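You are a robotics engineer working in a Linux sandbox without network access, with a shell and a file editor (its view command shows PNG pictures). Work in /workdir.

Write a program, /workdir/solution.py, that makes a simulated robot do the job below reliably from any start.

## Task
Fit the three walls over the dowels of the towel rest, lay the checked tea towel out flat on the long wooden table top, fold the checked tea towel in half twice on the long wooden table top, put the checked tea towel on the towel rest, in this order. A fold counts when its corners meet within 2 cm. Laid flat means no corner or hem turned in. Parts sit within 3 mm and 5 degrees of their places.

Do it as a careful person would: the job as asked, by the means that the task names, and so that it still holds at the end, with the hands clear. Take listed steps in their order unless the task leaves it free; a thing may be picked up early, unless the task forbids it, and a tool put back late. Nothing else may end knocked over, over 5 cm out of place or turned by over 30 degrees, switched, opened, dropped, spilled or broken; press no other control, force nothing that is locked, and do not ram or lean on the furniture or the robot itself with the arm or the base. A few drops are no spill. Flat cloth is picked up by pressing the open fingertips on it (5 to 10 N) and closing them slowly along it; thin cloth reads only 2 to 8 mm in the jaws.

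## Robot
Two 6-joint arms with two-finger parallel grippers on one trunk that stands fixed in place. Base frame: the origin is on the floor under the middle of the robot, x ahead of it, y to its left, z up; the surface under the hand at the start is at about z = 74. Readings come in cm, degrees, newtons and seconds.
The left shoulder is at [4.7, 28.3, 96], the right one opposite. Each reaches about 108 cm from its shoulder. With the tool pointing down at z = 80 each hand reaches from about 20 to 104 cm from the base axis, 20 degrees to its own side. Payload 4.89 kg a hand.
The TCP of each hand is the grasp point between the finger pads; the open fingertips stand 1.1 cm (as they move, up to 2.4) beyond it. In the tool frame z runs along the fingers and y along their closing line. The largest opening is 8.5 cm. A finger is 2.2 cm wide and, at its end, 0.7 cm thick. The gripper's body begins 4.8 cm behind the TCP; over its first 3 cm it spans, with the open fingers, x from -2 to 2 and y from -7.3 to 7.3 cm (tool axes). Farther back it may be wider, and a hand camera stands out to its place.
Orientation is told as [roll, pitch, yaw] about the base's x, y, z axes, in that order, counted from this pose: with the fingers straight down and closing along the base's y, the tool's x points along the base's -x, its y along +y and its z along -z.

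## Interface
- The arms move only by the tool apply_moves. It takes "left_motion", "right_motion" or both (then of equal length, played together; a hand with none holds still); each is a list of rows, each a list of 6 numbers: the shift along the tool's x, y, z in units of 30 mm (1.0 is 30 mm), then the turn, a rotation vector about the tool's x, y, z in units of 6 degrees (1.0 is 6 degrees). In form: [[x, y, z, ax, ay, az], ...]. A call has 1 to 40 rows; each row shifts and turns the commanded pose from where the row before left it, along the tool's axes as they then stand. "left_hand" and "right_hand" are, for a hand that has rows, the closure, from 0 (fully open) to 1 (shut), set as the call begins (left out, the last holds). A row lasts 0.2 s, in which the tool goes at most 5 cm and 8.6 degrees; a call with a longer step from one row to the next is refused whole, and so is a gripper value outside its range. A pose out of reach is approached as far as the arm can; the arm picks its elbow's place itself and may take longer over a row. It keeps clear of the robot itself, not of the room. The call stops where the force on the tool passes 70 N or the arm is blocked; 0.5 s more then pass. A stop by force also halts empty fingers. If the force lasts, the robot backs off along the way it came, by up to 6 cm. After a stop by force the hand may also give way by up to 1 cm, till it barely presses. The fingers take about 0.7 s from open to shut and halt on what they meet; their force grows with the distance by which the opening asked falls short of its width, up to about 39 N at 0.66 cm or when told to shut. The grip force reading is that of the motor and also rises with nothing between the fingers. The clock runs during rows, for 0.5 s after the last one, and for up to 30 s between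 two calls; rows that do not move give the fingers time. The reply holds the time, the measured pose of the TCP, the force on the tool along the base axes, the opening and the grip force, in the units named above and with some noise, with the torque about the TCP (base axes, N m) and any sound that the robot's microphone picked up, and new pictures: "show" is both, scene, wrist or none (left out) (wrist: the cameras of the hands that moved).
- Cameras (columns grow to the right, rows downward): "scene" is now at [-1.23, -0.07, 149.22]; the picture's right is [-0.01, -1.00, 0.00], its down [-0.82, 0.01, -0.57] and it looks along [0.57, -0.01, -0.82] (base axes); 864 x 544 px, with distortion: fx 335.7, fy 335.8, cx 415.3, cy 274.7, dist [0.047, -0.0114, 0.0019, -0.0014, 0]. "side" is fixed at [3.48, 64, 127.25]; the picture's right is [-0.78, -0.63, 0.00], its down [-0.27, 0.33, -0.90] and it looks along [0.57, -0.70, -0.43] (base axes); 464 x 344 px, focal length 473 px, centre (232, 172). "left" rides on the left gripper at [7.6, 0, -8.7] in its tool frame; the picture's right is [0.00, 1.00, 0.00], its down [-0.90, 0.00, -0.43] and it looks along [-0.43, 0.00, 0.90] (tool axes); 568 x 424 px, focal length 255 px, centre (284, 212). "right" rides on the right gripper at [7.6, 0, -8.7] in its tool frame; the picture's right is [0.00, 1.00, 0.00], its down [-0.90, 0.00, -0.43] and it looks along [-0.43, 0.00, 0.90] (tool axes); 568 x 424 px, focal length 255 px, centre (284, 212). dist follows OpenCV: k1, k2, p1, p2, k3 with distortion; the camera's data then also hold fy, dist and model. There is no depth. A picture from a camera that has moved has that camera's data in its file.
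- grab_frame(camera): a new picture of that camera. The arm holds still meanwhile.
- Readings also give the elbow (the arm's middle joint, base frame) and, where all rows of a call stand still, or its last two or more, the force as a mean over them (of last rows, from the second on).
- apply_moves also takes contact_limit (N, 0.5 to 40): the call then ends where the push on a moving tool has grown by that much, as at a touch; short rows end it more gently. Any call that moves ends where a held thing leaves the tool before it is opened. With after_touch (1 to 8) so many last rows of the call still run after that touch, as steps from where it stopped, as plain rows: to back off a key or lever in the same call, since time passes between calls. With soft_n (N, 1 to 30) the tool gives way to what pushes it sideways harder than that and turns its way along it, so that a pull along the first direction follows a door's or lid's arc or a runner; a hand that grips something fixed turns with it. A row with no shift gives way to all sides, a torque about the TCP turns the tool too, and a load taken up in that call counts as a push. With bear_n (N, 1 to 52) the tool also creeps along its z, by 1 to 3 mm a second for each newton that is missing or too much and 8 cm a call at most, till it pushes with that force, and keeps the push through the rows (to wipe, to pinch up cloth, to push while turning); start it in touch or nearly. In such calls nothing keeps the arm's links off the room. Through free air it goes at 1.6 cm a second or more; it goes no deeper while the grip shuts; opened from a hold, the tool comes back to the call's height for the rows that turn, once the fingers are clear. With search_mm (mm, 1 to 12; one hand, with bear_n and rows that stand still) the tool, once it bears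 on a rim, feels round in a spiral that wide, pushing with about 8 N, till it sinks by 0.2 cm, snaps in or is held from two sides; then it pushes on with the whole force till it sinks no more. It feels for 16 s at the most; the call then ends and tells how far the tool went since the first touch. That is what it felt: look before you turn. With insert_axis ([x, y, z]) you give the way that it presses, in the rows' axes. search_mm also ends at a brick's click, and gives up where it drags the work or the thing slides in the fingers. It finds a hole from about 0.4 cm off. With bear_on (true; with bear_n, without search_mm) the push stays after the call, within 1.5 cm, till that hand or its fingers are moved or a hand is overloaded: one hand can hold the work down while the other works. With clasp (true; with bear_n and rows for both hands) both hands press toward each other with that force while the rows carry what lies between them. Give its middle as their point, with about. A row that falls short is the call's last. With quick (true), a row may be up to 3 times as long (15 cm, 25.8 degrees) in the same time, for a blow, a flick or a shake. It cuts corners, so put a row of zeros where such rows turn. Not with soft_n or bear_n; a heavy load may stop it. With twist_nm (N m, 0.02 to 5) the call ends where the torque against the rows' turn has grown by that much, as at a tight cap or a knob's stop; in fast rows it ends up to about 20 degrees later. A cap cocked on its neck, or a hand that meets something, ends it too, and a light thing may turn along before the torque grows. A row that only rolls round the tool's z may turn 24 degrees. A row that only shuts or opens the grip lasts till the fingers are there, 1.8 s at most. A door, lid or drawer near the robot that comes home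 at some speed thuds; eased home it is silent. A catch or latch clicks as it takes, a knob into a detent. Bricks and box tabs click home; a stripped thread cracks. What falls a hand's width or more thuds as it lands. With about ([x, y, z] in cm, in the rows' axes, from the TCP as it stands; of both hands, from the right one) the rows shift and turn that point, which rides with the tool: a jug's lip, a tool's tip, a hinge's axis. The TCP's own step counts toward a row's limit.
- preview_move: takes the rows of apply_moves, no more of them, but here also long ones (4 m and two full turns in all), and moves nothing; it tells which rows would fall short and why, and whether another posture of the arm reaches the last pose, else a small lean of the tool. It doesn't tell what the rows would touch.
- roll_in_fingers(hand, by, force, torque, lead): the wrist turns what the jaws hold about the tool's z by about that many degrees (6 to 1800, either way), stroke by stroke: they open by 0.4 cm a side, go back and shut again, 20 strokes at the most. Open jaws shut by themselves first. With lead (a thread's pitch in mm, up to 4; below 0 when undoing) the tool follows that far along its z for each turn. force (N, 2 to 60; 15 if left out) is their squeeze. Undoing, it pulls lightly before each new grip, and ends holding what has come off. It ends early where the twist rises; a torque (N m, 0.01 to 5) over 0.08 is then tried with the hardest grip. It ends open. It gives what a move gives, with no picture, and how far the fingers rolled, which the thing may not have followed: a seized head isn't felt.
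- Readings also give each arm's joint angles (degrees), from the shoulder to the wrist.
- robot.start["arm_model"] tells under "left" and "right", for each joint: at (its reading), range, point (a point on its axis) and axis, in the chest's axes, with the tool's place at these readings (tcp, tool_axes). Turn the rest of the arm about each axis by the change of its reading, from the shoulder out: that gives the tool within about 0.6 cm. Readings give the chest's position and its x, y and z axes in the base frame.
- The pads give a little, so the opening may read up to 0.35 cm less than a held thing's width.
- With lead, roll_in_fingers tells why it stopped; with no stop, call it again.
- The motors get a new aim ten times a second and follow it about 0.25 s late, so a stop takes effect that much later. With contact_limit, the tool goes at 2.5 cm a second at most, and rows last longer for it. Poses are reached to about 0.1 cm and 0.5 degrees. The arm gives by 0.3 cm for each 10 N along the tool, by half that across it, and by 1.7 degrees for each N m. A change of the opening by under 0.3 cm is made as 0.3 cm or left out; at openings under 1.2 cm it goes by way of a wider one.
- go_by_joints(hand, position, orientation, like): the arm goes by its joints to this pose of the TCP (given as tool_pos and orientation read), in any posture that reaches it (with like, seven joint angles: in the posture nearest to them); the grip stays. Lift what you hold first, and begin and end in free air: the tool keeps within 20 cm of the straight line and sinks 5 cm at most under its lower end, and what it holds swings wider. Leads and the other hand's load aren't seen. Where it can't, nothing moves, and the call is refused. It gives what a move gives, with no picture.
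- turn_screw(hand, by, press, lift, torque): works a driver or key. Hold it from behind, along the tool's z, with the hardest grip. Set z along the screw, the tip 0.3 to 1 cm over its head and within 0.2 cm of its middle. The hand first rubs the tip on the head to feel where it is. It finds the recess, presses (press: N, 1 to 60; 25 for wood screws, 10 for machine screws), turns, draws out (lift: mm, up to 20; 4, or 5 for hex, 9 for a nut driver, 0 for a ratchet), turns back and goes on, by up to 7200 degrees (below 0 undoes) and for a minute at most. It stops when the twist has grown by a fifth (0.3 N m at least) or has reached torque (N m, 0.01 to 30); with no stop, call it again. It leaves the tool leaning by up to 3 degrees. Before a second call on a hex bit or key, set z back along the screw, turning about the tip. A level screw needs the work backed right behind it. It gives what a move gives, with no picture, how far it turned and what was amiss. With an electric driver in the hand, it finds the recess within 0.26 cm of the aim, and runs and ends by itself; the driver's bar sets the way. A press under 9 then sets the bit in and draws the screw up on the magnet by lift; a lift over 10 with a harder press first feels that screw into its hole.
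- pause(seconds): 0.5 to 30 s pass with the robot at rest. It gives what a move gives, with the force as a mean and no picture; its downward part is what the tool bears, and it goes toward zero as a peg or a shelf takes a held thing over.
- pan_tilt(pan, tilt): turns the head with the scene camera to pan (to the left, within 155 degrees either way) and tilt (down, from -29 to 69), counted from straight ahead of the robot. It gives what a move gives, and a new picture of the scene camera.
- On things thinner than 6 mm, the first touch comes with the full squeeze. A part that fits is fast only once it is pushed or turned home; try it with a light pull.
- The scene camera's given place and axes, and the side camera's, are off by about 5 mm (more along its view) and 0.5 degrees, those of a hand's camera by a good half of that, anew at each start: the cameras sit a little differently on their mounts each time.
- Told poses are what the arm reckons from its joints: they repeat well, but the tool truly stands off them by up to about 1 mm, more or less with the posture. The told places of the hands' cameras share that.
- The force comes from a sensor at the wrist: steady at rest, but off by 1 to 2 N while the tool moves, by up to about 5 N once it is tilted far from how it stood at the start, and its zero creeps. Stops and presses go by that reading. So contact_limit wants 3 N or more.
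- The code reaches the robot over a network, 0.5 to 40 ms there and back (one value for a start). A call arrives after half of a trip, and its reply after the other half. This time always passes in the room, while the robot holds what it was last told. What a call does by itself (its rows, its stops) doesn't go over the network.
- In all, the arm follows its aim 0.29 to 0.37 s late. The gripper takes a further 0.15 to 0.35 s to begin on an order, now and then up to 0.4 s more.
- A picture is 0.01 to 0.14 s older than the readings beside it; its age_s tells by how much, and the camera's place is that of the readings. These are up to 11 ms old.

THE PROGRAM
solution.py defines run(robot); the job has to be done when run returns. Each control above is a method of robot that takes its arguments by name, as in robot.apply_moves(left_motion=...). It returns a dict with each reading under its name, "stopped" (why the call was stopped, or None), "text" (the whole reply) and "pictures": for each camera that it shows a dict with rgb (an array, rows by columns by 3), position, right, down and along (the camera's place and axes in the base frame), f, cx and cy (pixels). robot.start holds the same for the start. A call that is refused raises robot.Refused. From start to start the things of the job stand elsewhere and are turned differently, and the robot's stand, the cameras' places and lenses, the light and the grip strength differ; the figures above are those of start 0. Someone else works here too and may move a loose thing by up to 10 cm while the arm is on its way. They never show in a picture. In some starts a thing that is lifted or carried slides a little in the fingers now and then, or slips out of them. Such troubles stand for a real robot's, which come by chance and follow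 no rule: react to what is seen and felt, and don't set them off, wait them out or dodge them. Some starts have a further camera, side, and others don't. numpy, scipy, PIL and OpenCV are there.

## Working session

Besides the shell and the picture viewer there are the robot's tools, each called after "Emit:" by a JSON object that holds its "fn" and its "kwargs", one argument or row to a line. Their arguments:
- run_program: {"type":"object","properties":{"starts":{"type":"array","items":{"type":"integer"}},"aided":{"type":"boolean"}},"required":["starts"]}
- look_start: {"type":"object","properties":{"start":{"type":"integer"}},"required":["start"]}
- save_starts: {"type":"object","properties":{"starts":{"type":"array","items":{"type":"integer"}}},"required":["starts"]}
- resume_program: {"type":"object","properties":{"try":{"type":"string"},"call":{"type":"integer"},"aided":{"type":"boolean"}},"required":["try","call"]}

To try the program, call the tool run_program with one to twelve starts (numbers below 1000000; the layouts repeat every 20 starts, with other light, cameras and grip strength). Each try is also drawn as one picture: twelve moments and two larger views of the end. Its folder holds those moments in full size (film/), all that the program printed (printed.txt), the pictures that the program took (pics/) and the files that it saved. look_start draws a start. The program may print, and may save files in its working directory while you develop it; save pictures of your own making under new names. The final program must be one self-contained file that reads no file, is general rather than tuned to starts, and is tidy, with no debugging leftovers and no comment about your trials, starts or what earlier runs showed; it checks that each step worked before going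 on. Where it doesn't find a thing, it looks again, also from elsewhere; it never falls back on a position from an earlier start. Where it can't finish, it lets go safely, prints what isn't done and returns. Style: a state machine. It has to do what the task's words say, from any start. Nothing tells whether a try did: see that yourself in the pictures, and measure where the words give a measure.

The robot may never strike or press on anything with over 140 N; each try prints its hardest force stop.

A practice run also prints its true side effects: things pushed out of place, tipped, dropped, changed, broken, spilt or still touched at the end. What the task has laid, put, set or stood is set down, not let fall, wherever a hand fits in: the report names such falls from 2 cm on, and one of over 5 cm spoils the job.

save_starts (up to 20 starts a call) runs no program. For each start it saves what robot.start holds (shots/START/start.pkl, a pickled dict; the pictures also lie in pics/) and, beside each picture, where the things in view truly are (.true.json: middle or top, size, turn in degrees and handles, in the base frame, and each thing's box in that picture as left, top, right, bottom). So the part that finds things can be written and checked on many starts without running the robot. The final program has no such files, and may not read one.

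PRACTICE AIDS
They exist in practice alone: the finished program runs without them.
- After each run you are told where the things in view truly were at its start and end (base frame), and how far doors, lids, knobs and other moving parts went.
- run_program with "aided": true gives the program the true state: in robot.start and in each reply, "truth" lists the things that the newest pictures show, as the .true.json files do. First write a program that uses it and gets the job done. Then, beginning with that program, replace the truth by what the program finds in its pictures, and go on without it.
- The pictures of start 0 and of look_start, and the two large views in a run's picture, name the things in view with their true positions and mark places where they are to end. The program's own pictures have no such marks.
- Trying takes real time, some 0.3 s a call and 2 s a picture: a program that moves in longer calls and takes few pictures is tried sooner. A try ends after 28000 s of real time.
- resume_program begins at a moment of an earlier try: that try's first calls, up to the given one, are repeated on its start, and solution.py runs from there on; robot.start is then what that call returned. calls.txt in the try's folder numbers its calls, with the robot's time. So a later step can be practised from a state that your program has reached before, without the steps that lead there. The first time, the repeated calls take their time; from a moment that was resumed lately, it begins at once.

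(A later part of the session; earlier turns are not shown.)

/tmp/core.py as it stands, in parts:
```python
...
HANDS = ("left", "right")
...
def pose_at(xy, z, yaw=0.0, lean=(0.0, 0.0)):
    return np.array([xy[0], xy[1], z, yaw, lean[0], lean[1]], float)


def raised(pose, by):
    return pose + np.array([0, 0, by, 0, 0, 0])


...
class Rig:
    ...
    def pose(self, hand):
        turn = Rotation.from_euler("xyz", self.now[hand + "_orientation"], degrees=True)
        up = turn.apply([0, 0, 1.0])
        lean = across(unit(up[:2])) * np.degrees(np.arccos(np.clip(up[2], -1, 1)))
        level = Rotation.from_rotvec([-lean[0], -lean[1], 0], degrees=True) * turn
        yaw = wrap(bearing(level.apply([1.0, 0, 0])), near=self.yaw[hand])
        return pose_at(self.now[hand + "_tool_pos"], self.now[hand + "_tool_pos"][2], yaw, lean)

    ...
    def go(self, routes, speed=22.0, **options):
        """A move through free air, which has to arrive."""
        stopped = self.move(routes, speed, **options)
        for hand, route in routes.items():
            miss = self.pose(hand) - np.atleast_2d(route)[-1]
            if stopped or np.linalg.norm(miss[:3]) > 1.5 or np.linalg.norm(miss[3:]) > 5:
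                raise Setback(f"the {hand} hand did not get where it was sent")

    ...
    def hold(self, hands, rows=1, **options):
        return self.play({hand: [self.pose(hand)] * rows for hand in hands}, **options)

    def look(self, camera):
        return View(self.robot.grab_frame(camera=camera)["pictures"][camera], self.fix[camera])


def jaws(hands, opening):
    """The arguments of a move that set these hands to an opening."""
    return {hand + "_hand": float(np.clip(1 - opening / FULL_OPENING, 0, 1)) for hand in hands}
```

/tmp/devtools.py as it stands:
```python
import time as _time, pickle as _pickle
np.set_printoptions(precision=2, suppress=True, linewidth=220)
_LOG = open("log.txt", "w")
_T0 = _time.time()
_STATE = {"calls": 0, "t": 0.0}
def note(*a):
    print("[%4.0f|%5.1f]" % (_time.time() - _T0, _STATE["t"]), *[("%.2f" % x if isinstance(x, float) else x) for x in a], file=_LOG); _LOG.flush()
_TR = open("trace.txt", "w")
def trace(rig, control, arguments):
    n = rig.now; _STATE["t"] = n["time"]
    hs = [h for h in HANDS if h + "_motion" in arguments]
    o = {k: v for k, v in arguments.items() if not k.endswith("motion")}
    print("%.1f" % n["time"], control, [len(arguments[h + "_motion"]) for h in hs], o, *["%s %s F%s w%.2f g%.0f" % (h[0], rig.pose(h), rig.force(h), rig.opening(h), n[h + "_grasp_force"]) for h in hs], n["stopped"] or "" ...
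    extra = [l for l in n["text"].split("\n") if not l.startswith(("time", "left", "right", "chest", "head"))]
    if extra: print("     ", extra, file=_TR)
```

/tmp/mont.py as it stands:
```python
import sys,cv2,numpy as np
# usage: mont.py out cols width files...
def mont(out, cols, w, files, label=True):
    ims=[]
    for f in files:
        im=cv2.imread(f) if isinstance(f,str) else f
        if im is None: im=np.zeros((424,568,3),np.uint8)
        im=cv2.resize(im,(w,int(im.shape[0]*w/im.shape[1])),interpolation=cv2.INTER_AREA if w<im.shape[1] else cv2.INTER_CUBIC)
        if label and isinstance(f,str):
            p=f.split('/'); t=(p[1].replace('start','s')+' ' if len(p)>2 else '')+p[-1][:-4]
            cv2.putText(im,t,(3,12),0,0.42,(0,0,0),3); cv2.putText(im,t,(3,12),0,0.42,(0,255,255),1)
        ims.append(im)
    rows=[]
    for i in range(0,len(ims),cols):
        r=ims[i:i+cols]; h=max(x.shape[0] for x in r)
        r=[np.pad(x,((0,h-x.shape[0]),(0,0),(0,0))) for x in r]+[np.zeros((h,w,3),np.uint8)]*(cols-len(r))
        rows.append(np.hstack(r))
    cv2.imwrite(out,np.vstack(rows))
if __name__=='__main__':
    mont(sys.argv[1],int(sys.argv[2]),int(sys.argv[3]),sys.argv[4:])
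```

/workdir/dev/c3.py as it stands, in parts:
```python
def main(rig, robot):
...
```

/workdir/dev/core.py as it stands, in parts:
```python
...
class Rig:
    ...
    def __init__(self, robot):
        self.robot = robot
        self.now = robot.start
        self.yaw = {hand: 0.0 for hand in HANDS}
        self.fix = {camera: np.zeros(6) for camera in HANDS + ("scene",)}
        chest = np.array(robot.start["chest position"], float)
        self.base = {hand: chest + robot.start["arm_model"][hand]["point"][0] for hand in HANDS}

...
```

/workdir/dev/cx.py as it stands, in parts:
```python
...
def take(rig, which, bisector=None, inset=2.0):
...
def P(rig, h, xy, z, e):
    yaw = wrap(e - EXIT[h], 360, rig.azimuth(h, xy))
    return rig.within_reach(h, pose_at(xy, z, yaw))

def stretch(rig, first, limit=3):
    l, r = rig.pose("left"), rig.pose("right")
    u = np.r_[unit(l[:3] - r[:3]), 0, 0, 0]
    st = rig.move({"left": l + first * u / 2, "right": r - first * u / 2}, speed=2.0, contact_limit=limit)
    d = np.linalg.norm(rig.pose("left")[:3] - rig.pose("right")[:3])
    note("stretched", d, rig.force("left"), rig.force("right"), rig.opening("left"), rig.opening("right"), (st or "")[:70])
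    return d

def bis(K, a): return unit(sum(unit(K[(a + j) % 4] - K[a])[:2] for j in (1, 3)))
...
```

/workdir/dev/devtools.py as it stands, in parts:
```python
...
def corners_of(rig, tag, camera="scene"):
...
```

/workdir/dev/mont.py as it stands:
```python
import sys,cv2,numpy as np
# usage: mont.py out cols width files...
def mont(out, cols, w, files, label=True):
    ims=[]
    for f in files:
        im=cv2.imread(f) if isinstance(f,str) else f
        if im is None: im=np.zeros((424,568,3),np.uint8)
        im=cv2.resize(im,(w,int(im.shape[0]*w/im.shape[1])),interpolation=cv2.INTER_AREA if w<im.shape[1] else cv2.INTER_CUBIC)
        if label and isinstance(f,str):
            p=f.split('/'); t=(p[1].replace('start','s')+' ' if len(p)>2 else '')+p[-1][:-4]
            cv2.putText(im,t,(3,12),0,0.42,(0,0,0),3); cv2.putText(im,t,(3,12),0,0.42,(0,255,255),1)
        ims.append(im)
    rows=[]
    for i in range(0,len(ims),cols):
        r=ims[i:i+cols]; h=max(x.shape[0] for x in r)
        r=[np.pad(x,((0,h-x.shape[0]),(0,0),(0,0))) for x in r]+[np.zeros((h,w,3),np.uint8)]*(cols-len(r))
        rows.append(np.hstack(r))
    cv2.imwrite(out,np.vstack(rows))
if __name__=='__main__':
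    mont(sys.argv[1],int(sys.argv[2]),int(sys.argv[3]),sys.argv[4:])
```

Emit:
{"fn": "run_program", "kwargs": {
  "starts": [0,2,3,9],
  "aided": true
}}

```text
start 0: the program ran to its end; ended at 120 s after 60 calls; force stops 0; side effects: none; picture: runs/010_start0/film.png
truly, at the start (base frame, cm): towel rest middle [59.5, -20.5, 75.5], turned -85.0 degrees; long wall middle [42.9, -20.7, 75.8], turned -92.0 degrees; short wall middle [38.6, -25.6, 75.8], turned -88.0 degrees; short wall middle [32.8, -13.7, 75.8], turned -99.0 degrees; checked tea towel middle [58.2, 27.0, 76.5], its own corners [[62.2, 36.5, 76.3], [50.5, 26.9, 75.8], [50.6, 21.5, 77.7], [67.2, 25.4, 74.1]], 21% lying open; long wooden table top top [64.0, 10.0, 74.0], turned 90.0 degrees; towel rest top [58.6, -20.6, 75.2], turned -85.0 degrees; sponge box middle [64.0, -55.5, 75.8], turned -90.0 degrees; descaler box middle [54.5, -48.0, 75.4], turned 0.0 degrees; scourer box middle [51.5, -56.5, 75.9], turned 0.0 degrees; towel rest leaflet middle [86.9, -10.6, 87.3], turned -89.0 degrees; glove box middle [41.0, -48.0, 75.3], turned 0.0 degrees; dish soap box middle [39.0, -56.5, 75.5], turned 0.0 degrees; brown carton left top flap middle [57.0, -73.0, 74.9], turned to 0.0 degrees (shut 90.0, open 0.0)
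truly, at the end (base frame, cm): towel rest middle [59.5, -20.5, 75.5], turned -85.0 degrees; long wall middle [42.9, -20.7, 75.8], turned -92.0 degrees; short wall middle [38.6, -25.6, 75.8], turned -88.0 degrees; short wall middle [32.8, -13.7, 75.8], turned -99.0 degrees; checked tea towel middle [59.0, 28.8, 74.4], its own corners [[64.4, 7.8, 74.1], [64.7, 48.2, 74.3], [45.7, 50.5, 74.7], [47.4, 8.8, 74.7]], 75% lying open; long wooden table top top [64.0, 10.0, 74.0], turned 90.0 degrees; towel rest top [58.6, -20.6, 75.2], turned -85.0 degrees; glove box middle [41.0, -48.0, 75.3], turned 0.0 degrees; descaler box middle [54.5, -48.0, 75.4], turned 0.0 degrees; glass tier middle [49.0, 74.8, 76.1], turned -90.0 degrees; cutlery cup middle [63.5, 67.5, 78.3], turned -90.0 degrees
truly, parts that move: brown carton left top flap turns from 90 (shut) to 0 (open) degrees: 0 at the start, 0 to 0 on the way, 0 at the end

start 2: the program ran to its end; ended at 39 s after 16 calls; force stops 0; side effects: none; picture: runs/010_start2/film.png
truly, at the start (base frame, cm): towel rest middle [56.3, -27.2, 75.5], turned -90.0 degrees; long wall middle [39.1, -19.4, 75.8], turned -85.0 degrees; short wall middle [33.1, -24.7, 75.8], turned -95.0 degrees; short wall middle [28.0, -31.1, 75.8], turned -94.0 degrees; checked tea towel middle [45.4, 15.3, 76.2], its own corners [[41.1, 25.2, 75.4], [42.3, 8.3, 74.1], [43.6, 5.3, 74.4], [50.9, 24.5, 74.1]], 27% lying open; long wooden table top top [59.0, 0.0, 74.0], turned 90.0 degrees; towel rest top [55.4, -27.2, 75.2], turned -90.0 degrees; descaler box middle [49.5, -58.0, 75.4], turned 0.0 degrees; sponge box middle [59.0, -65.5, 75.8], turned -90.0 degrees; scourer box middle [46.5, -66.5, 75.9],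 turned 0.0 degrees; glove box middle [36.0, -58.0, 75.3], turned 0.0 degrees; towel rest leaflet middle [81.9, -19.2, 87.3], turned -88.0 degrees
truly, at the end (base frame, cm): towel rest middle [56.3, -27.2, 75.5], turned -90.0 degrees; long wall middle [39.1, -19.4, 75.8], turned -85.0 degrees; short wall middle [33.1, -24.7, 75.8], turned -95.0 degrees; short wall middle [28.0, -31.1, 75.8], turned -94.0 degrees; checked tea towel middle [44.9, 29.4, 75.4], its own corners [[42.0, 36.3, 74.1], [41.6, 10.0, 74.1], [41.2, 16.3, 74.1], [47.8, 40.0, 74.2]], 31% lying open; long wooden table top top [59.0, 0.0, 74.0], turned 90.0 degrees; towel rest top [55.4, -27.2, 75.2], turned -90.0 degrees; descaler box middle [49.5, -58.0, 75.4], turned 0.0 degrees; glove box middle [36.0, -58.0, 75.3], turned 0.0 degrees; towel rest leaflet middle [81.9, -19.2, 87.3], turned -88.0 degrees
the left hand did not get where it was sent

start 3: the program ran to its end; ended at 105 s after 55 calls; force stops 0; side effects: none; picture: runs/010_start3/film.png
truly, at the start (base frame, cm): towel rest middle [60.5, -26.1, 75.5], turned -96.0 degrees; long wall middle [43.3, -20.0, 75.8], turned -86.0 degrees; short wall middle [38.8, -23.5, 75.8], turned -90.0 degrees; short wall middle [35.3, -10.6, 75.8], turned -90.0 degrees; checked tea towel middle [56.3, 18.1, 76.2], its own corners [[55.3, 29.5, 75.6], [46.8, 13.1, 74.3], [51.5, 11.2, 78.1], [66.6, 22.8, 74.1]], 26% lying open; long wooden table top top [64.0, 5.0, 74.0], turned 90.0 degrees; towel rest top [59.6, -26.0, 75.2], turned -96.0 degrees; towel rest leaflet middle [86.4, -16.8, 87.3], turned -93.0 degrees; descaler box middle [54.5, -53.0, 75.4], turned 0.0 degrees; glove box middle [41.0, -53.0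, 75.3], turned 0.0 degrees; sponge box middle [64.0, -60.5, 75.8], turned -90.0 degrees; scourer box middle [51.5, -61.5, 75.9], turned 0.0 degrees
truly, at the end (base frame, cm): towel rest middle [60.5, -26.1, 75.5], turned -96.0 degrees; long wall middle [43.3, -20.0, 75.8], turned -86.0 degrees; short wall middle [38.8, -23.5, 75.8], turned -90.0 degrees; short wall middle [35.3, -10.6, 75.8], turned -90.0 degrees; checked tea towel middle [61.5, 26.3, 74.7], its own corners [[69.7, 3.1, 75.6], [66.7, 43.7, 74.8], [43.1, 43.6, 74.4], [57.2, 26.6, 76.5]], 42% lying open; long wooden table top top [64.0, 5.0, 74.0], turned 90.0 degrees; towel rest top [59.6, -26.0, 75.2], turned -96.0 degrees; glass tier middle [49.0, 69.8, 76.1], turned -90.0 degrees; cutlery cup middle [63.5, 62.5, 78.3], turned -90.0 degrees; glove box middle [41.0, -53.0, 75.3], turned 0.0 degrees; drying peg middle [63.5, 69.4, 77.4], turned -90.0 degrees; descaler box middle [54.5, -53.0, 75.4], turned 0.0 degrees

start 9: the program ran to its end; ended at 90 s after 48 calls; force stops 0; side effects: none; picture: runs/010_start9/film.png
truly, at the start (base frame, cm): towel rest middle [61.6, -28.4, 75.5], turned -86.0 degrees; long wall middle [44.8, -16.1, 75.8], turned 87.0 degrees; short wall middle [39.5, -36.7, 75.8], turned -94.0 degrees; short wall middle [34.0, -24.7, 75.8], turned -98.0 degrees; checked tea towel middle [58.9, 22.0, 76.2], its own corners [[57.3, 31.8, 77.1], [54.3, 16.3, 74.1], [55.1, 14.3, 76.7], [67.6, 27.5, 74.1]], 24% lying open; long wooden table top top [64.0, 5.0, 74.0], turned 90.0 degrees; towel rest top [60.7, -28.5, 75.2], turned -86.0 degrees; descaler box middle [54.5, -53.0, 75.4], turned 0.0 degrees; glove box middle [41.0, -53.0,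 75.3], turned 0.0 degrees; towel rest leaflet middle [86.6, -19.4, 87.3], turned -90.0 degrees; scourer box middle [51.5, -61.5, 75.9], turned 0.0 degrees; sponge box middle [64.0, -60.5, 75.8], turned -90.0 degrees
truly, at the end (base frame, cm): towel rest middle [61.6, -28.4, 75.5], turned -86.0 degrees; long wall middle [44.8, -16.1, 75.8], turned 87.0 degrees; short wall middle [39.5, -36.7, 75.8], turned -94.0 degrees; short wall middle [34.0, -24.7, 75.8], turned -98.0 degrees; checked tea towel middle [59.4, 21.4, 74.3], its own corners [[46.8, -1.1, 74.1], [46.8, 43.4, 74.1], [67.1, 42.6, 75.5], [66.0, 2.7, 76.6]], 80% lying open; long wooden table top top [64.0, 5.0, 74.0], turned 90.0 degrees; towel rest top [60.7, -28.5, 75.2], turned -86.0 degrees; glass tier middle [49.0, 69.8, 76.1], turned -90.0 degrees; cutlery cup middle [63.5, 62.5, 78.3], turned -90.0 degrees; glove box middle [41.0, -53.0, 75.3], turned 0.0 degrees; drying peg middle [63.5, 69.4, 77.4], turned -90.0 degrees; descaler box middle [54.5, -53.0, 75.4], turned 0.0 degrees
```

```bash
cd /workdir; for s in 0 2 3 9; do echo == $s; grep -v "   take" runs/010_start$s/log.txt | cut -c1-150; done
```

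```text
== 0
[   0|  0.0] edge 30.00 ym 29.25 xm 50.00
[  45| 15.5] pinched ['left'] dt 5.90 [(0.24, 13.8)] [(0.24, 13.8)]
[  93| 27.0] drag [[51.1, 49.0, 78.8], [58.7, 26.5, 74.1], [47.5, 21.3, 75.1], [52.5, 41.7, 74.7]] 0.36 79.10
[ 114| 35.4] pinched ['left'] dt 1.60 [(0.0, 25.9)] [(0.0, 26.7)]
[ 134| 43.1] pinched ['left'] dt 1.90 [(0.2, 39.3)] [(0.2, 39.2)]
[ 214| 67.0] pinched ['right'] dt 5.90 [(0.29, 5.3)] [(0.29, 4.9)]
[ 231| 72.5] stretched 49.75 [ 0.1 -2.   0.7] [ 0.6  2.4 -0.7] 0.15 0.29 stopped in row 8 (left hand): the force on the tool changed by as much
[ 233| 72.5] diag [[35.4, 0.8, 102.1], [37.1, 38.0, 82.4], [36.0, 55.7, 103.6], [36.3, 18.4, 86.0]] 0.13 105.40
[ 246| 75.8] diag laid [[63.3, 2.5, 81.1], [45.3, 39.2, 74.1], [64.0, 54.3, 82.7], [50.3, 18.2, 74.8]] 0.45 83.80
[ 293| 91.8] pinched ['left'] dt 5.90 [(0.09, 0.1)] [(0.09, 0.2)]
[ 324|103.5] pinched ['left'] dt 5.90 [(0.24, 13.7)] [(0.24, 13.4)]
[ 346|109.3] stretched 39.69 [ 0.5 -2.2  0.5] [ 0.5  2.8 -0.1] 0.24 0.29 stopped in row 7 (left hand): the force on the tool changed by as much
[ 348|109.3] edge [[33.0, 7.5, 109.0], [35.9, 50.8, 110.6], [35.5, 48.4, 84.1], [39.0, 6.9, 89.6]] 0.16 111.20
[ 368|114.0] laid [[66.7, 7.8, 74.4], [69.3, 49.7, 75.8], [45.4, 50.4, 74.8], [47.5, 9.0, 74.7]] 0.73 76.70
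[ 381|120.1] flat [[64.4, 7.8, 74.1], [64.7, 48.2, 74.3], [45.7, 50.5, 74.7], [47.4, 8.8, 74.7]] 0.75 76.50
== 2
[   0|  0.0] edge 25.00 ym 20.90 xm 45.00
[  26| 10.9] pinched ['left'] dt 1.70 [(0.31, 23.7)] [(0.31, 24.1)]
[  74| 22.4] drag [[42.6, 41.2, 77.5], [43.2, 16.4, 74.1], [46.4, 19.2, 74.1], [47.1, 42.1, 74.2]] 0.28 80.80
[ 107| 36.2] pinched ['left'] dt 5.10 [(0.13, 23.9)] [(0.13, 24.1)]
[ 117| 38.8] SETBACK the left hand did not get where it was sent
== 3
[   0|  0.0] edge 30.00 ym 23.95 xm 50.00
[  22| 11.6] pinched ['left'] dt 1.70 [(0.23, 32.9)] [(0.23, 33.2)]
[  69| 23.2] drag [[54.0, 44.8, 75.3], [51.1, 28.9, 74.1], [54.7, 11.2, 74.1], [49.9, 35.4, 74.1]] 0.35 79.20
[  94| 34.7] pinched ['left'] dt 1.70 [(0.23, 32.6)] [(0.23, 32.6)]
[ 163| 54.8] pinched ['right'] dt 1.70 [(0.23, 33.6)] [(0.23, 32.9)]
[ 187| 60.9] stretched 51.58 [-0.5 -2.3  0.1] [ 0.   2.9 -0.8] 0.23 0.23 stopped in row 10 (right hand): the force on the tool changed by as mu
[ 188| 60.9] diag [[36.0, -3.4, 105.2], [36.2, 32.0, 83.9], [34.2, 52.3, 104.6], [34.5, 15.0, 85.5]] 0.12 106.30
[ 202| 64.2] diag laid [[64.1, -2.0, 84.3], [47.2, 32.6, 74.1], [62.8, 51.5, 83.3], [48.6, 14.3, 74.5]] 0.41 85.20
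[ 239| 77.9] pinched ['left'] dt 2.50 [(0.0, 26.5)] [(0.0, 26.2)]
[ 262| 87.4] pinched ['left'] dt 2.10 [(1.08, 31.4)] [(1.08, 31.6)]
[ 282| 93.9] stretched 41.52 [-0.9 -2.7  0.5] [-0.5  2.8 -0.6] 1.15 0.23 stopped in row 9 (right hand): the force on the tool changed by as muc
[ 284| 93.9] edge [[36.1, 1.7, 111.4], [36.5, 44.9, 109.5], [37.9, 44.1, 84.6], [32.6, 27.7, 100.4]] 0.13 112.60
[ 302| 98.7] laid [[68.6, 3.2, 75.8], [68.2, 43.3, 74.4], [42.6, 43.3, 74.1], [57.2, 26.8, 76.9]] 0.40 77.30
[ 315|104.8] flat [[69.7, 3.1, 75.6], [66.7, 43.7, 74.8], [43.1, 43.6, 74.4], [57.2, 26.6, 76.5]] 0.42 77.20
== 9
[   0|  0.0] edge 30.00 ym 22.80 xm 50.00
[  29| 11.1] pinched ['left'] dt 2.80 [(0.15, 21.4)] [(0.15, 21.8)]
[  74| 22.5] drag [[49.3, 36.8, 75.3], [57.4, 22.9, 74.1], [58.1, 41.3, 74.1], [51.1, 49.5, 74.5]] 0.23 79.70
[  98| 31.9] pinched ['left'] dt 1.60 [(0.19, 21.5)] [(0.19, 21.0)]
[ 165| 51.4] pinched ['right'] dt 1.60 [(1.05, 22.2)] [(0.28, 21.1)]
[ 184| 56.5] stretched 47.89 [-0.2 -3.  -1.2] [ 0.   4.  -0.3] 0.19 0.28 stopped in row 5 (right hand): the force on the tool changed by as muc
[ 186| 56.5] diag [[40.9, 19.5, 89.8], [34.6, 51.5, 99.8], [35.0, 31.3, 81.2], [36.1, -2.9, 104.3]] 0.18 107.00
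[ 199| 59.7] diag laid [[56.3, 19.1, 74.1], [63.7, 50.2, 78.8], [45.3, 31.9, 74.1], [64.2, -1.6, 83.2]] 0.40 85.80
[ 238| 72.8] pinched ['left'] dt 2.40 [(0.25, 21.7)] [(0.25, 21.6)]
[ 259| 78.6] stretched 39.38 [-0.2 -2.3 -1.1] [ 0.1  2.3 -0.2] 0.25 0.28 stopped in row 7 (right hand): the force on the tool changed by as muc
[ 260| 78.6] edge [[31.4, 3.1, 86.4], [38.5, 41.8, 84.8], [36.0, 44.5, 110.8], [36.1, 1.4, 110.3]] 0.13 111.20
[ 277| 83.2] laid [[46.1, -0.5, 75.4], [46.2, 43.5, 74.1], [69.3, 43.1, 75.7], [69.4, 2.5, 75.7]] 0.73 77.00
[ 292| 89.8] flat [[46.8, -1.1, 74.1], [46.8, 43.4, 74.1], [67.1, 42.6, 75.5], [66.0, 2.7, 76.6]] 0.80 77.50
```

```bash
cd /workdir && tail -n 3 runs/010_start2/trace.txt | cut -c1-250; python3 - <<'E'
import sys,glob,cv2
sys.path.insert(0,'dev')
from mont import mont
ims=[]
for s in (0,3,9):
    f=[x for x in sorted(glob.glob(f'runs/010_start{s}/pics/*.png')) if '000_' not in x]
    sc=[x for x in f if 'scene' in x]; 
    ims+=[cv2.imread(sc[-3])[100:400,120:520],cv2.imread(sc[-1])[150:345,220:480]]+[[x for x in f if 'left' in x][-1],[x for x in f if 'right' in x][-1]]
mont('v/a.png',4,470,ims)
E
```

```text
36.2 apply_moves [1] {'left_hand': 1.0} l [44.   18.11 78.31 65.8  -0.07 -0.41] F[ 0.5  0.2 -0.6] w0.13 g24  
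38.8 apply_moves [40] {} l [ 45.14  17.47 107.77  30.4   -0.14   0.04] F[0.2 0.1 0.1] w0.00 g19 stopped in row 10 (left hand): the held thing left the tool; the commanded pose is now the measured one 
      ['stopped in row 10 (left hand): the held thing left the tool; the commanded pose is now the measured one']
```

View /workdir/v/a.png

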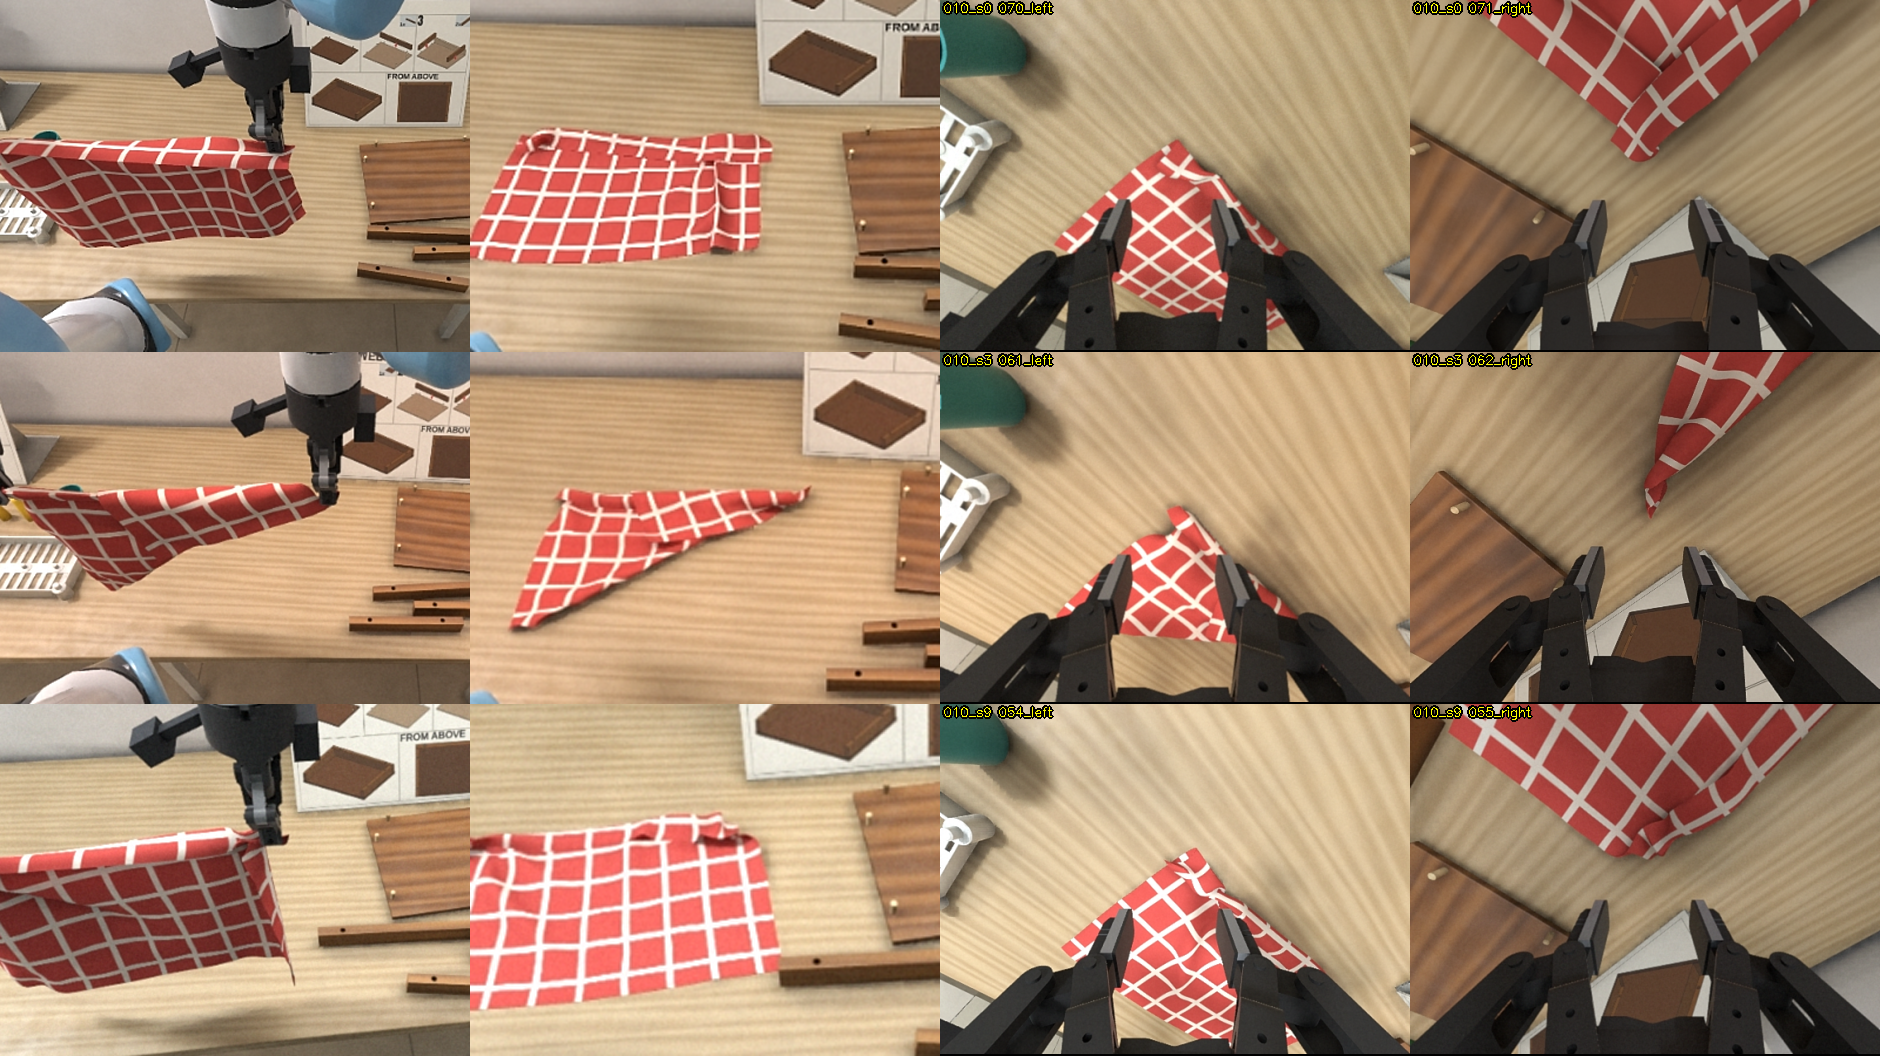

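```bash
cd /workdir && tail -n 4 runs/010_start9/calls.txt | cut -c1-200; tail -n 2 runs/010_start0/calls.txt | cut -c1-200; python3 - <<'E'
import pickle
s=pickle.load(open('/workdir/shots/9/start.pkl','rb'))
print(s['arm_model']['left']['point'][0], s['arm_model']['right']['point'][0], s['chest position'])
s=open('/workdir/dev/devtools.py').read()
if 'def patch_start' not in s:
    s+='''
def patch_start(robot):
    if "arm_model" not in robot.start:
        robot.start["arm_model"] = {"left": {"point": [[6, 42, 0]]}, "right": {"point": [[6, -42, 0]]}}
'''
    open('/workdir/dev/devtools.py','w').write(s)
s=open('/workdir/dev/cx.py').read()
s=s.replace("    try:\n        main(","    patch_start(robot)\n    try:\n        main(")
open('/workdir/dev/cx.py','w').write(s)
E
```

```text
45 86.9 s grab_frame
46 86.9 s grab_frame
47 89.8 s apply_moves
48 89.8 s grab_frame
59 120.1 s apply_moves
60 120.1 s grab_frame
[6.0, 42.0, 0.0] [6.0, -42.0, 0.0] [0.02, -0.0, 96.01]
```

```bash
cd /workdir && cat > dev/c4.py <<'E'
def pics(rig, tag):
    rig.go({h: raised(rig.pose(h), 12) for h in HANDS})
    rig.look("left"); rig.look("right")
    rig.go({"left": pose_at((40, 58), 108, rig.pose("left")[3]), "right": pose_at((45, -20), 108, rig.pose("right")[3])})
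    return corners_of(rig, tag)

def main(rig, robot):
    edge, ym = 30, 29
    L = lambda xy, z, e: P(rig, "left", xy, z, e)
    R = lambda xy, z, e: P(rig, "right", xy, z, e)
    K = corners_of(rig, "start")
    near = np.argsort(K[:, 0])[:2]; r, l = sorted(near, key=lambda i: K[i, 1])
    take(rig, {"left": l, "right": r}, inset=1.5)
    half = 20
    x1 = edge + 38
    rig.go({"left": [L((x1 - 8, ym + half), 104, -45), L((x1, ym + half), 110, -60)], "right": [R((x1 - 8, ym - half), 104, 45), R((x1, ym - half), 110, 60)]}, speed=18)
    half = stretch(rig, 8) / 2 - 0.5
    corners_of(rig, "hanging")
    rig.go({"left": [L((x1, ym + half), 106, -45), L((edge + 10, ym + half), 79, -45), L((edge + 6, ym + half), 76.7, -45)],
            "right": [R((x1, ym - half), 106, 45), R((edge + 10, ym - half), 79, 45), R((edge + 6, ym - half), 76.7, 45)]}, speed=[15, 15, 8])
    corners_of(rig, "laid")
    rig.hold(HANDS, **jaws(HANDS, 5))
    K = pics(rig, "flat")
E
cat dev/core.py dev/devtools.py dev/cx.py dev/c4.py > solution.py
```

```text
(no output)
```

Emit:
{"fn": "resume_program", "kwargs": {
  "try": "010_start0",
  "call": 60,
  "aided": true
}}

```text
start 0: the program ran to its end; ended at 162 s after 24 calls; force stops 0; side effects: none; picture: runs/011_start0/film.png
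truly, at the start (base frame, cm): towel rest middle [59.5, -20.5, 75.5], turned -85.0 degrees; long wall middle [42.9, -20.7, 75.8], turned -92.0 degrees; short wall middle [38.6, -25.6, 75.8], turned -88.0 degrees; short wall middle [32.8, -13.7, 75.8], turned -99.0 degrees; checked tea towel middle [58.2, 27.0, 76.5], its own corners [[62.2, 36.5, 76.3], [50.5, 26.9, 75.8], [50.6, 21.5, 77.7], [67.2, 25.4, 74.1]], 21% lying open; long wooden table top top [64.0, 10.0, 74.0], turned 90.0 degrees; towel rest top [58.6, -20.6, 75.2], turned -85.0 degrees; sponge box middle [64.0, -55.5, 75.8], turned -90.0 degrees; descaler box middle [54.5, -48.0, 75.4], turned 0.0 degrees; scourer box middle [51.5, -56.5, 75.9], turned 0.0 degrees; towel rest leaflet middle [86.9, -10.6, 87.3], turned -89.0 degrees; glove box middle [41.0, -48.0, 75.3], turned 0.0 degrees; dish soap box middle [39.0, -56.5, 75.5], turned 0.0 degrees; brown carton left top flap middle [57.0, -73.0, 74.9], turned to 0.0 degrees (shut 90.0, open 0.0)
truly, at the end (base frame, cm): towel rest middle [59.5, -20.5, 75.5], turned -85.0 degrees; long wall middle [42.9, -20.7, 75.8], turned -92.0 degrees; short wall middle [38.6, -25.6, 75.8], turned -88.0 degrees; short wall middle [32.8, -13.7, 75.8], turned -99.0 degrees; checked tea towel middle [49.3, 28.2, 74.2], its own corners [[63.0, 5.8, 74.2], [63.7, 50.3, 74.3], [35.1, 50.1, 75.5], [34.4, 6.9, 74.7]], 97% lying open; long wooden table top top [64.0, 10.0, 74.0], turned 90.0 degrees; towel rest top [58.6, -20.6, 75.2], turned -85.0 degrees; glass tier middle [49.0, 74.8, 76.1], turned -90.0 degrees; cutlery cup middle [63.5, 67.5, 78.3], turned -90.0 degrees; drying peg middle [63.5, 74.4, 77.4], turned -90.0 degrees; glove box middle [41.0,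 -48.0, 75.3], turned 0.0 degrees; descaler box middle [54.5, -48.0, 75.4], turned 0.0 degrees; drying peg middle [63.5, 80.2, 77.4], turned -90.0 degrees
truly, parts that move: brown carton left top flap turns from 90 (shut) to 0 (open) degrees: 0 at the start, 0 to 0 on the way, 0 at the end
```

```bash
cd /workdir; cat > dev/last.py <<'E'
import sys,glob,cv2,os
sys.path.insert(0,'/workdir/dev')
from mont import mont
d=sys.argv[1] if len(sys.argv)>1 else sorted(glob.glob('runs/*'))[-1]
print(d); print(open(d+'/log.txt').read()[:5000])
f=[x for x in sorted(glob.glob(d+'/pics/*.png')) if '000_' not in x]
n=int(sys.argv[2]) if len(sys.argv)>2 else 8
ims=[cv2.imread(x)[110:380,140:500] if 'scene' in x else x for x in f[-n:]]
mont('v/a.png',4,440,ims)
E
python3 dev/last.py
```

```text
runs/011_start0
[ 406|  0.0] start [[64.4, 7.8, 74.1], [64.7, 48.2, 74.3], [45.7, 50.5, 74.7], [47.4, 8.8, 74.7]] 0.75 76.50
[ 407|  0.0]    take [[64.4, 7.8, 74.1], [64.7, 48.2, 74.3], [45.7, 50.5, 74.7], [47.4, 8.8, 74.7]] 0.75 76.50
[ 441|136.3] pinched ['left', 'right'] dt 5.90 [(0.29, 4.2), (0.09, 38.6)] [(0.2, 38.9), (0.09, 38.0)]
[ 446|137.8]    take [[62.8, 7.8, 74.1], [63.5, 49.1, 74.3], [45.8, 50.6, 77.2], [46.7, 7.7, 74.3]] 0.73 77.20
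[ 476|147.9] pinched ['right'] dt 5.90 [(0.2, 11.4)] [(0.2, 11.4)]
[ 494|152.4] stretched 40.83 [-0.4 -2.7  0.2] [ 0.2  3.4 -0.4] 0.20 0.20 stopped in row 4 (left hand): the force on the tool changed by as much
[ 495|152.4] hanging [[67.5, 6.2, 84.7], [70.8, 49.7, 81.9], [67.3, 50.5, 108.8], [67.4, 7.5, 109.5]] 0.19 109.50
[ 515|156.8] laid [[62.9, 5.8, 74.2], [63.7, 50.3, 74.3], [35.1, 50.1, 75.6], [35.3, 8.0, 76.2]] 0.94 76.20
[ 529|162.3] flat [[63.0, 5.8, 74.2], [63.7, 50.3, 74.3], [35.1, 50.1, 75.5], [34.4, 6.9, 74.7]] 0.97 75.50
```

View /workdir/v/a.png

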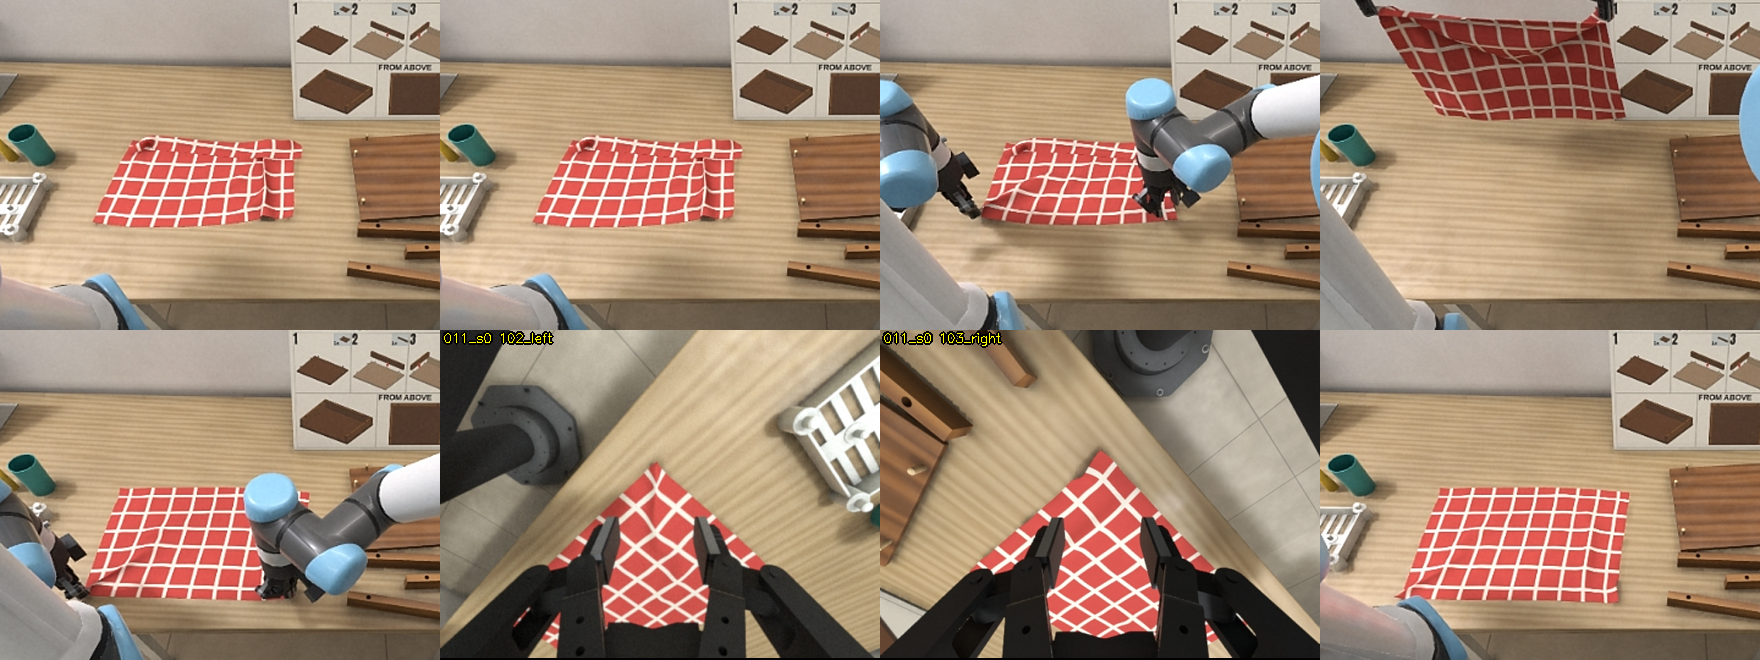

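```bash
cd /workdir
tail -n 2 runs/011_start0/calls.txt; cat > dev/c5.py <<'E'
def pics(rig, tag, hands=HANDS):
    rig.go({h: raised(rig.pose(h), 12) for h in hands})
    for h in hands: rig.look(h)
    rig.go({"left": pose_at((50, 58), 108, rig.pose("left")[3]), "right": pose_at((45, -20), 108, rig.pose("right")[3])})
    return corners_of(rig, tag)

def main(rig, robot):
    edge, ym = 30, 29
    K = K0 = corners_of(rig, "start")
    far = np.argsort(K[:, 0])[2:]; r, l = sorted(far, key=lambda i: K[i, 1])
    take(rig, {"left": l, "right": r}, inset=1.5)
    routes = {}
    for h, i in (("left", l), ("right", r)):
        j = 3 - i; s = 1 if h == "right" else -1
        a = rig.pose(h)[:2]; b = K0[j, :2] + 1.5 * bis(K0, j)
        routes[h] = [P(rig, h, (a + b) / 2 + (a - b) / 2 * np.cos(t), 77.0 + 11.5 * np.sin(t), s * (135 - 90 * t / np.pi)) for t in np.linspace(0, np.pi, 11)[1:]]
    rig.go(routes, speed=12)
    corners_of(rig, "laid"); rig.look("left"); rig.look("right")
    rig.hold(HANDS, **jaws(HANDS, 5))
    K = pics(rig, "fold1")
E
cat dev/core.py dev/devtools.py dev/cx.py dev/c5.py > solution.py
```

```text
83 162.3 s apply_moves
84 162.3 s grab_frame
```

Emit:
{"fn": "resume_program", "kwargs": {
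  "try": "011_start0",
  "call": 84,
  "aided": true
}}

```text
start 0: the program ran to its end; ended at 207 s after 23 calls; force stops 0; side effects: none; picture: runs/012_start0/film.png
truly, at the start (base frame, cm): towel rest middle [59.5, -20.5, 75.5], turned -85.0 degrees; long wall middle [42.9, -20.7, 75.8], turned -92.0 degrees; short wall middle [38.6, -25.6, 75.8], turned -88.0 degrees; short wall middle [32.8, -13.7, 75.8], turned -99.0 degrees; checked tea towel middle [58.2, 27.0, 76.5], its own corners [[62.2, 36.5, 76.3], [50.5, 26.9, 75.8], [50.6, 21.5, 77.7], [67.2, 25.4, 74.1]], 21% lying open; long wooden table top top [64.0, 10.0, 74.0], turned 90.0 degrees; towel rest top [58.6, -20.6, 75.2], turned -85.0 degrees; sponge box middle [64.0, -55.5, 75.8], turned -90.0 degrees; descaler box middle [54.5, -48.0, 75.4], turned 0.0 degrees; scourer box middle [51.5, -56.5, 75.9], turned 0.0 degrees; towel rest leaflet middle [86.9, -10.6, 87.3], turned -89.0 degrees; glove box middle [41.0, -48.0, 75.3], turned 0.0 degrees; dish soap box middle [39.0, -56.5, 75.5], turned 0.0 degrees; brown carton left top flap middle [57.0, -73.0, 74.9], turned to 0.0 degrees (shut 90.0, open 0.0)
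truly, at the end (base frame, cm): towel rest middle [59.5, -20.5, 75.5], turned -85.0 degrees; long wall middle [42.9, -20.7, 75.8], turned -92.0 degrees; short wall middle [38.6, -25.6, 75.8], turned -88.0 degrees; short wall middle [32.8, -13.7, 75.8], turned -99.0 degrees; checked tea towel middle [39.8, 29.4, 74.4], its own corners [[33.3, 9.3, 74.3], [33.7, 50.1, 74.4], [34.6, 51.2, 74.7], [34.8, 8.2, 74.3]], 46% lying open; long wooden table top top [64.0, 10.0, 74.0], turned 90.0 degrees; towel rest top [58.6, -20.6, 75.2], turned -85.0 degrees; glass tier middle [49.0, 74.8, 76.1], turned -90.0 degrees; cutlery cup middle [63.5, 67.5, 78.3], turned -90.0 degrees; drying peg middle [63.5, 74.4, 77.4], turned -90.0 degrees
truly, parts that move: brown carton left top flap turns from 90 (shut) to 0 (open) degrees: 0 at the start, 0 to 0 on the way, 0 at the end
the left hand did not get where it was sent
```

```bash
cd /workdir; python3 dev/last.py
```

```text
runs/012_start0
[ 135|  0.0] start [[63.0, 5.8, 74.2], [63.7, 50.3, 74.3], [35.1, 50.1, 75.5], [34.4, 6.9, 74.7]] 0.97 75.50
[ 136|  0.0]    take [[63.0, 5.8, 74.2], [63.7, 50.3, 74.3], [35.1, 50.1, 75.5], [34.4, 6.9, 74.7]] 0.97 75.50
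[ 168|177.6] pinched ['left', 'right'] dt 5.90 [(0.0, 32.2), (0.24, 6.4)] [(0.0, 31.5), (0.24, 6.2)]
[ 173|179.1]    take [[62.5, 6.1, 77.1], [65.1, 49.5, 74.3], [35.8, 51.1, 74.7], [34.7, 6.6, 74.3]] 0.95 77.10
[ 200|189.2] pinched ['left'] dt 5.90 [(0.24, 9.2)] [(0.24, 9.2)]
[ 267|203.4] laid [[35.9, 8.5, 76.2], [35.1, 50.3, 75.0], [36.1, 52.0, 74.6], [34.8, 8.2, 74.2]] 0.42 77.20
[ 286|207.4] SETBACK the left hand did not get where it was sent
```

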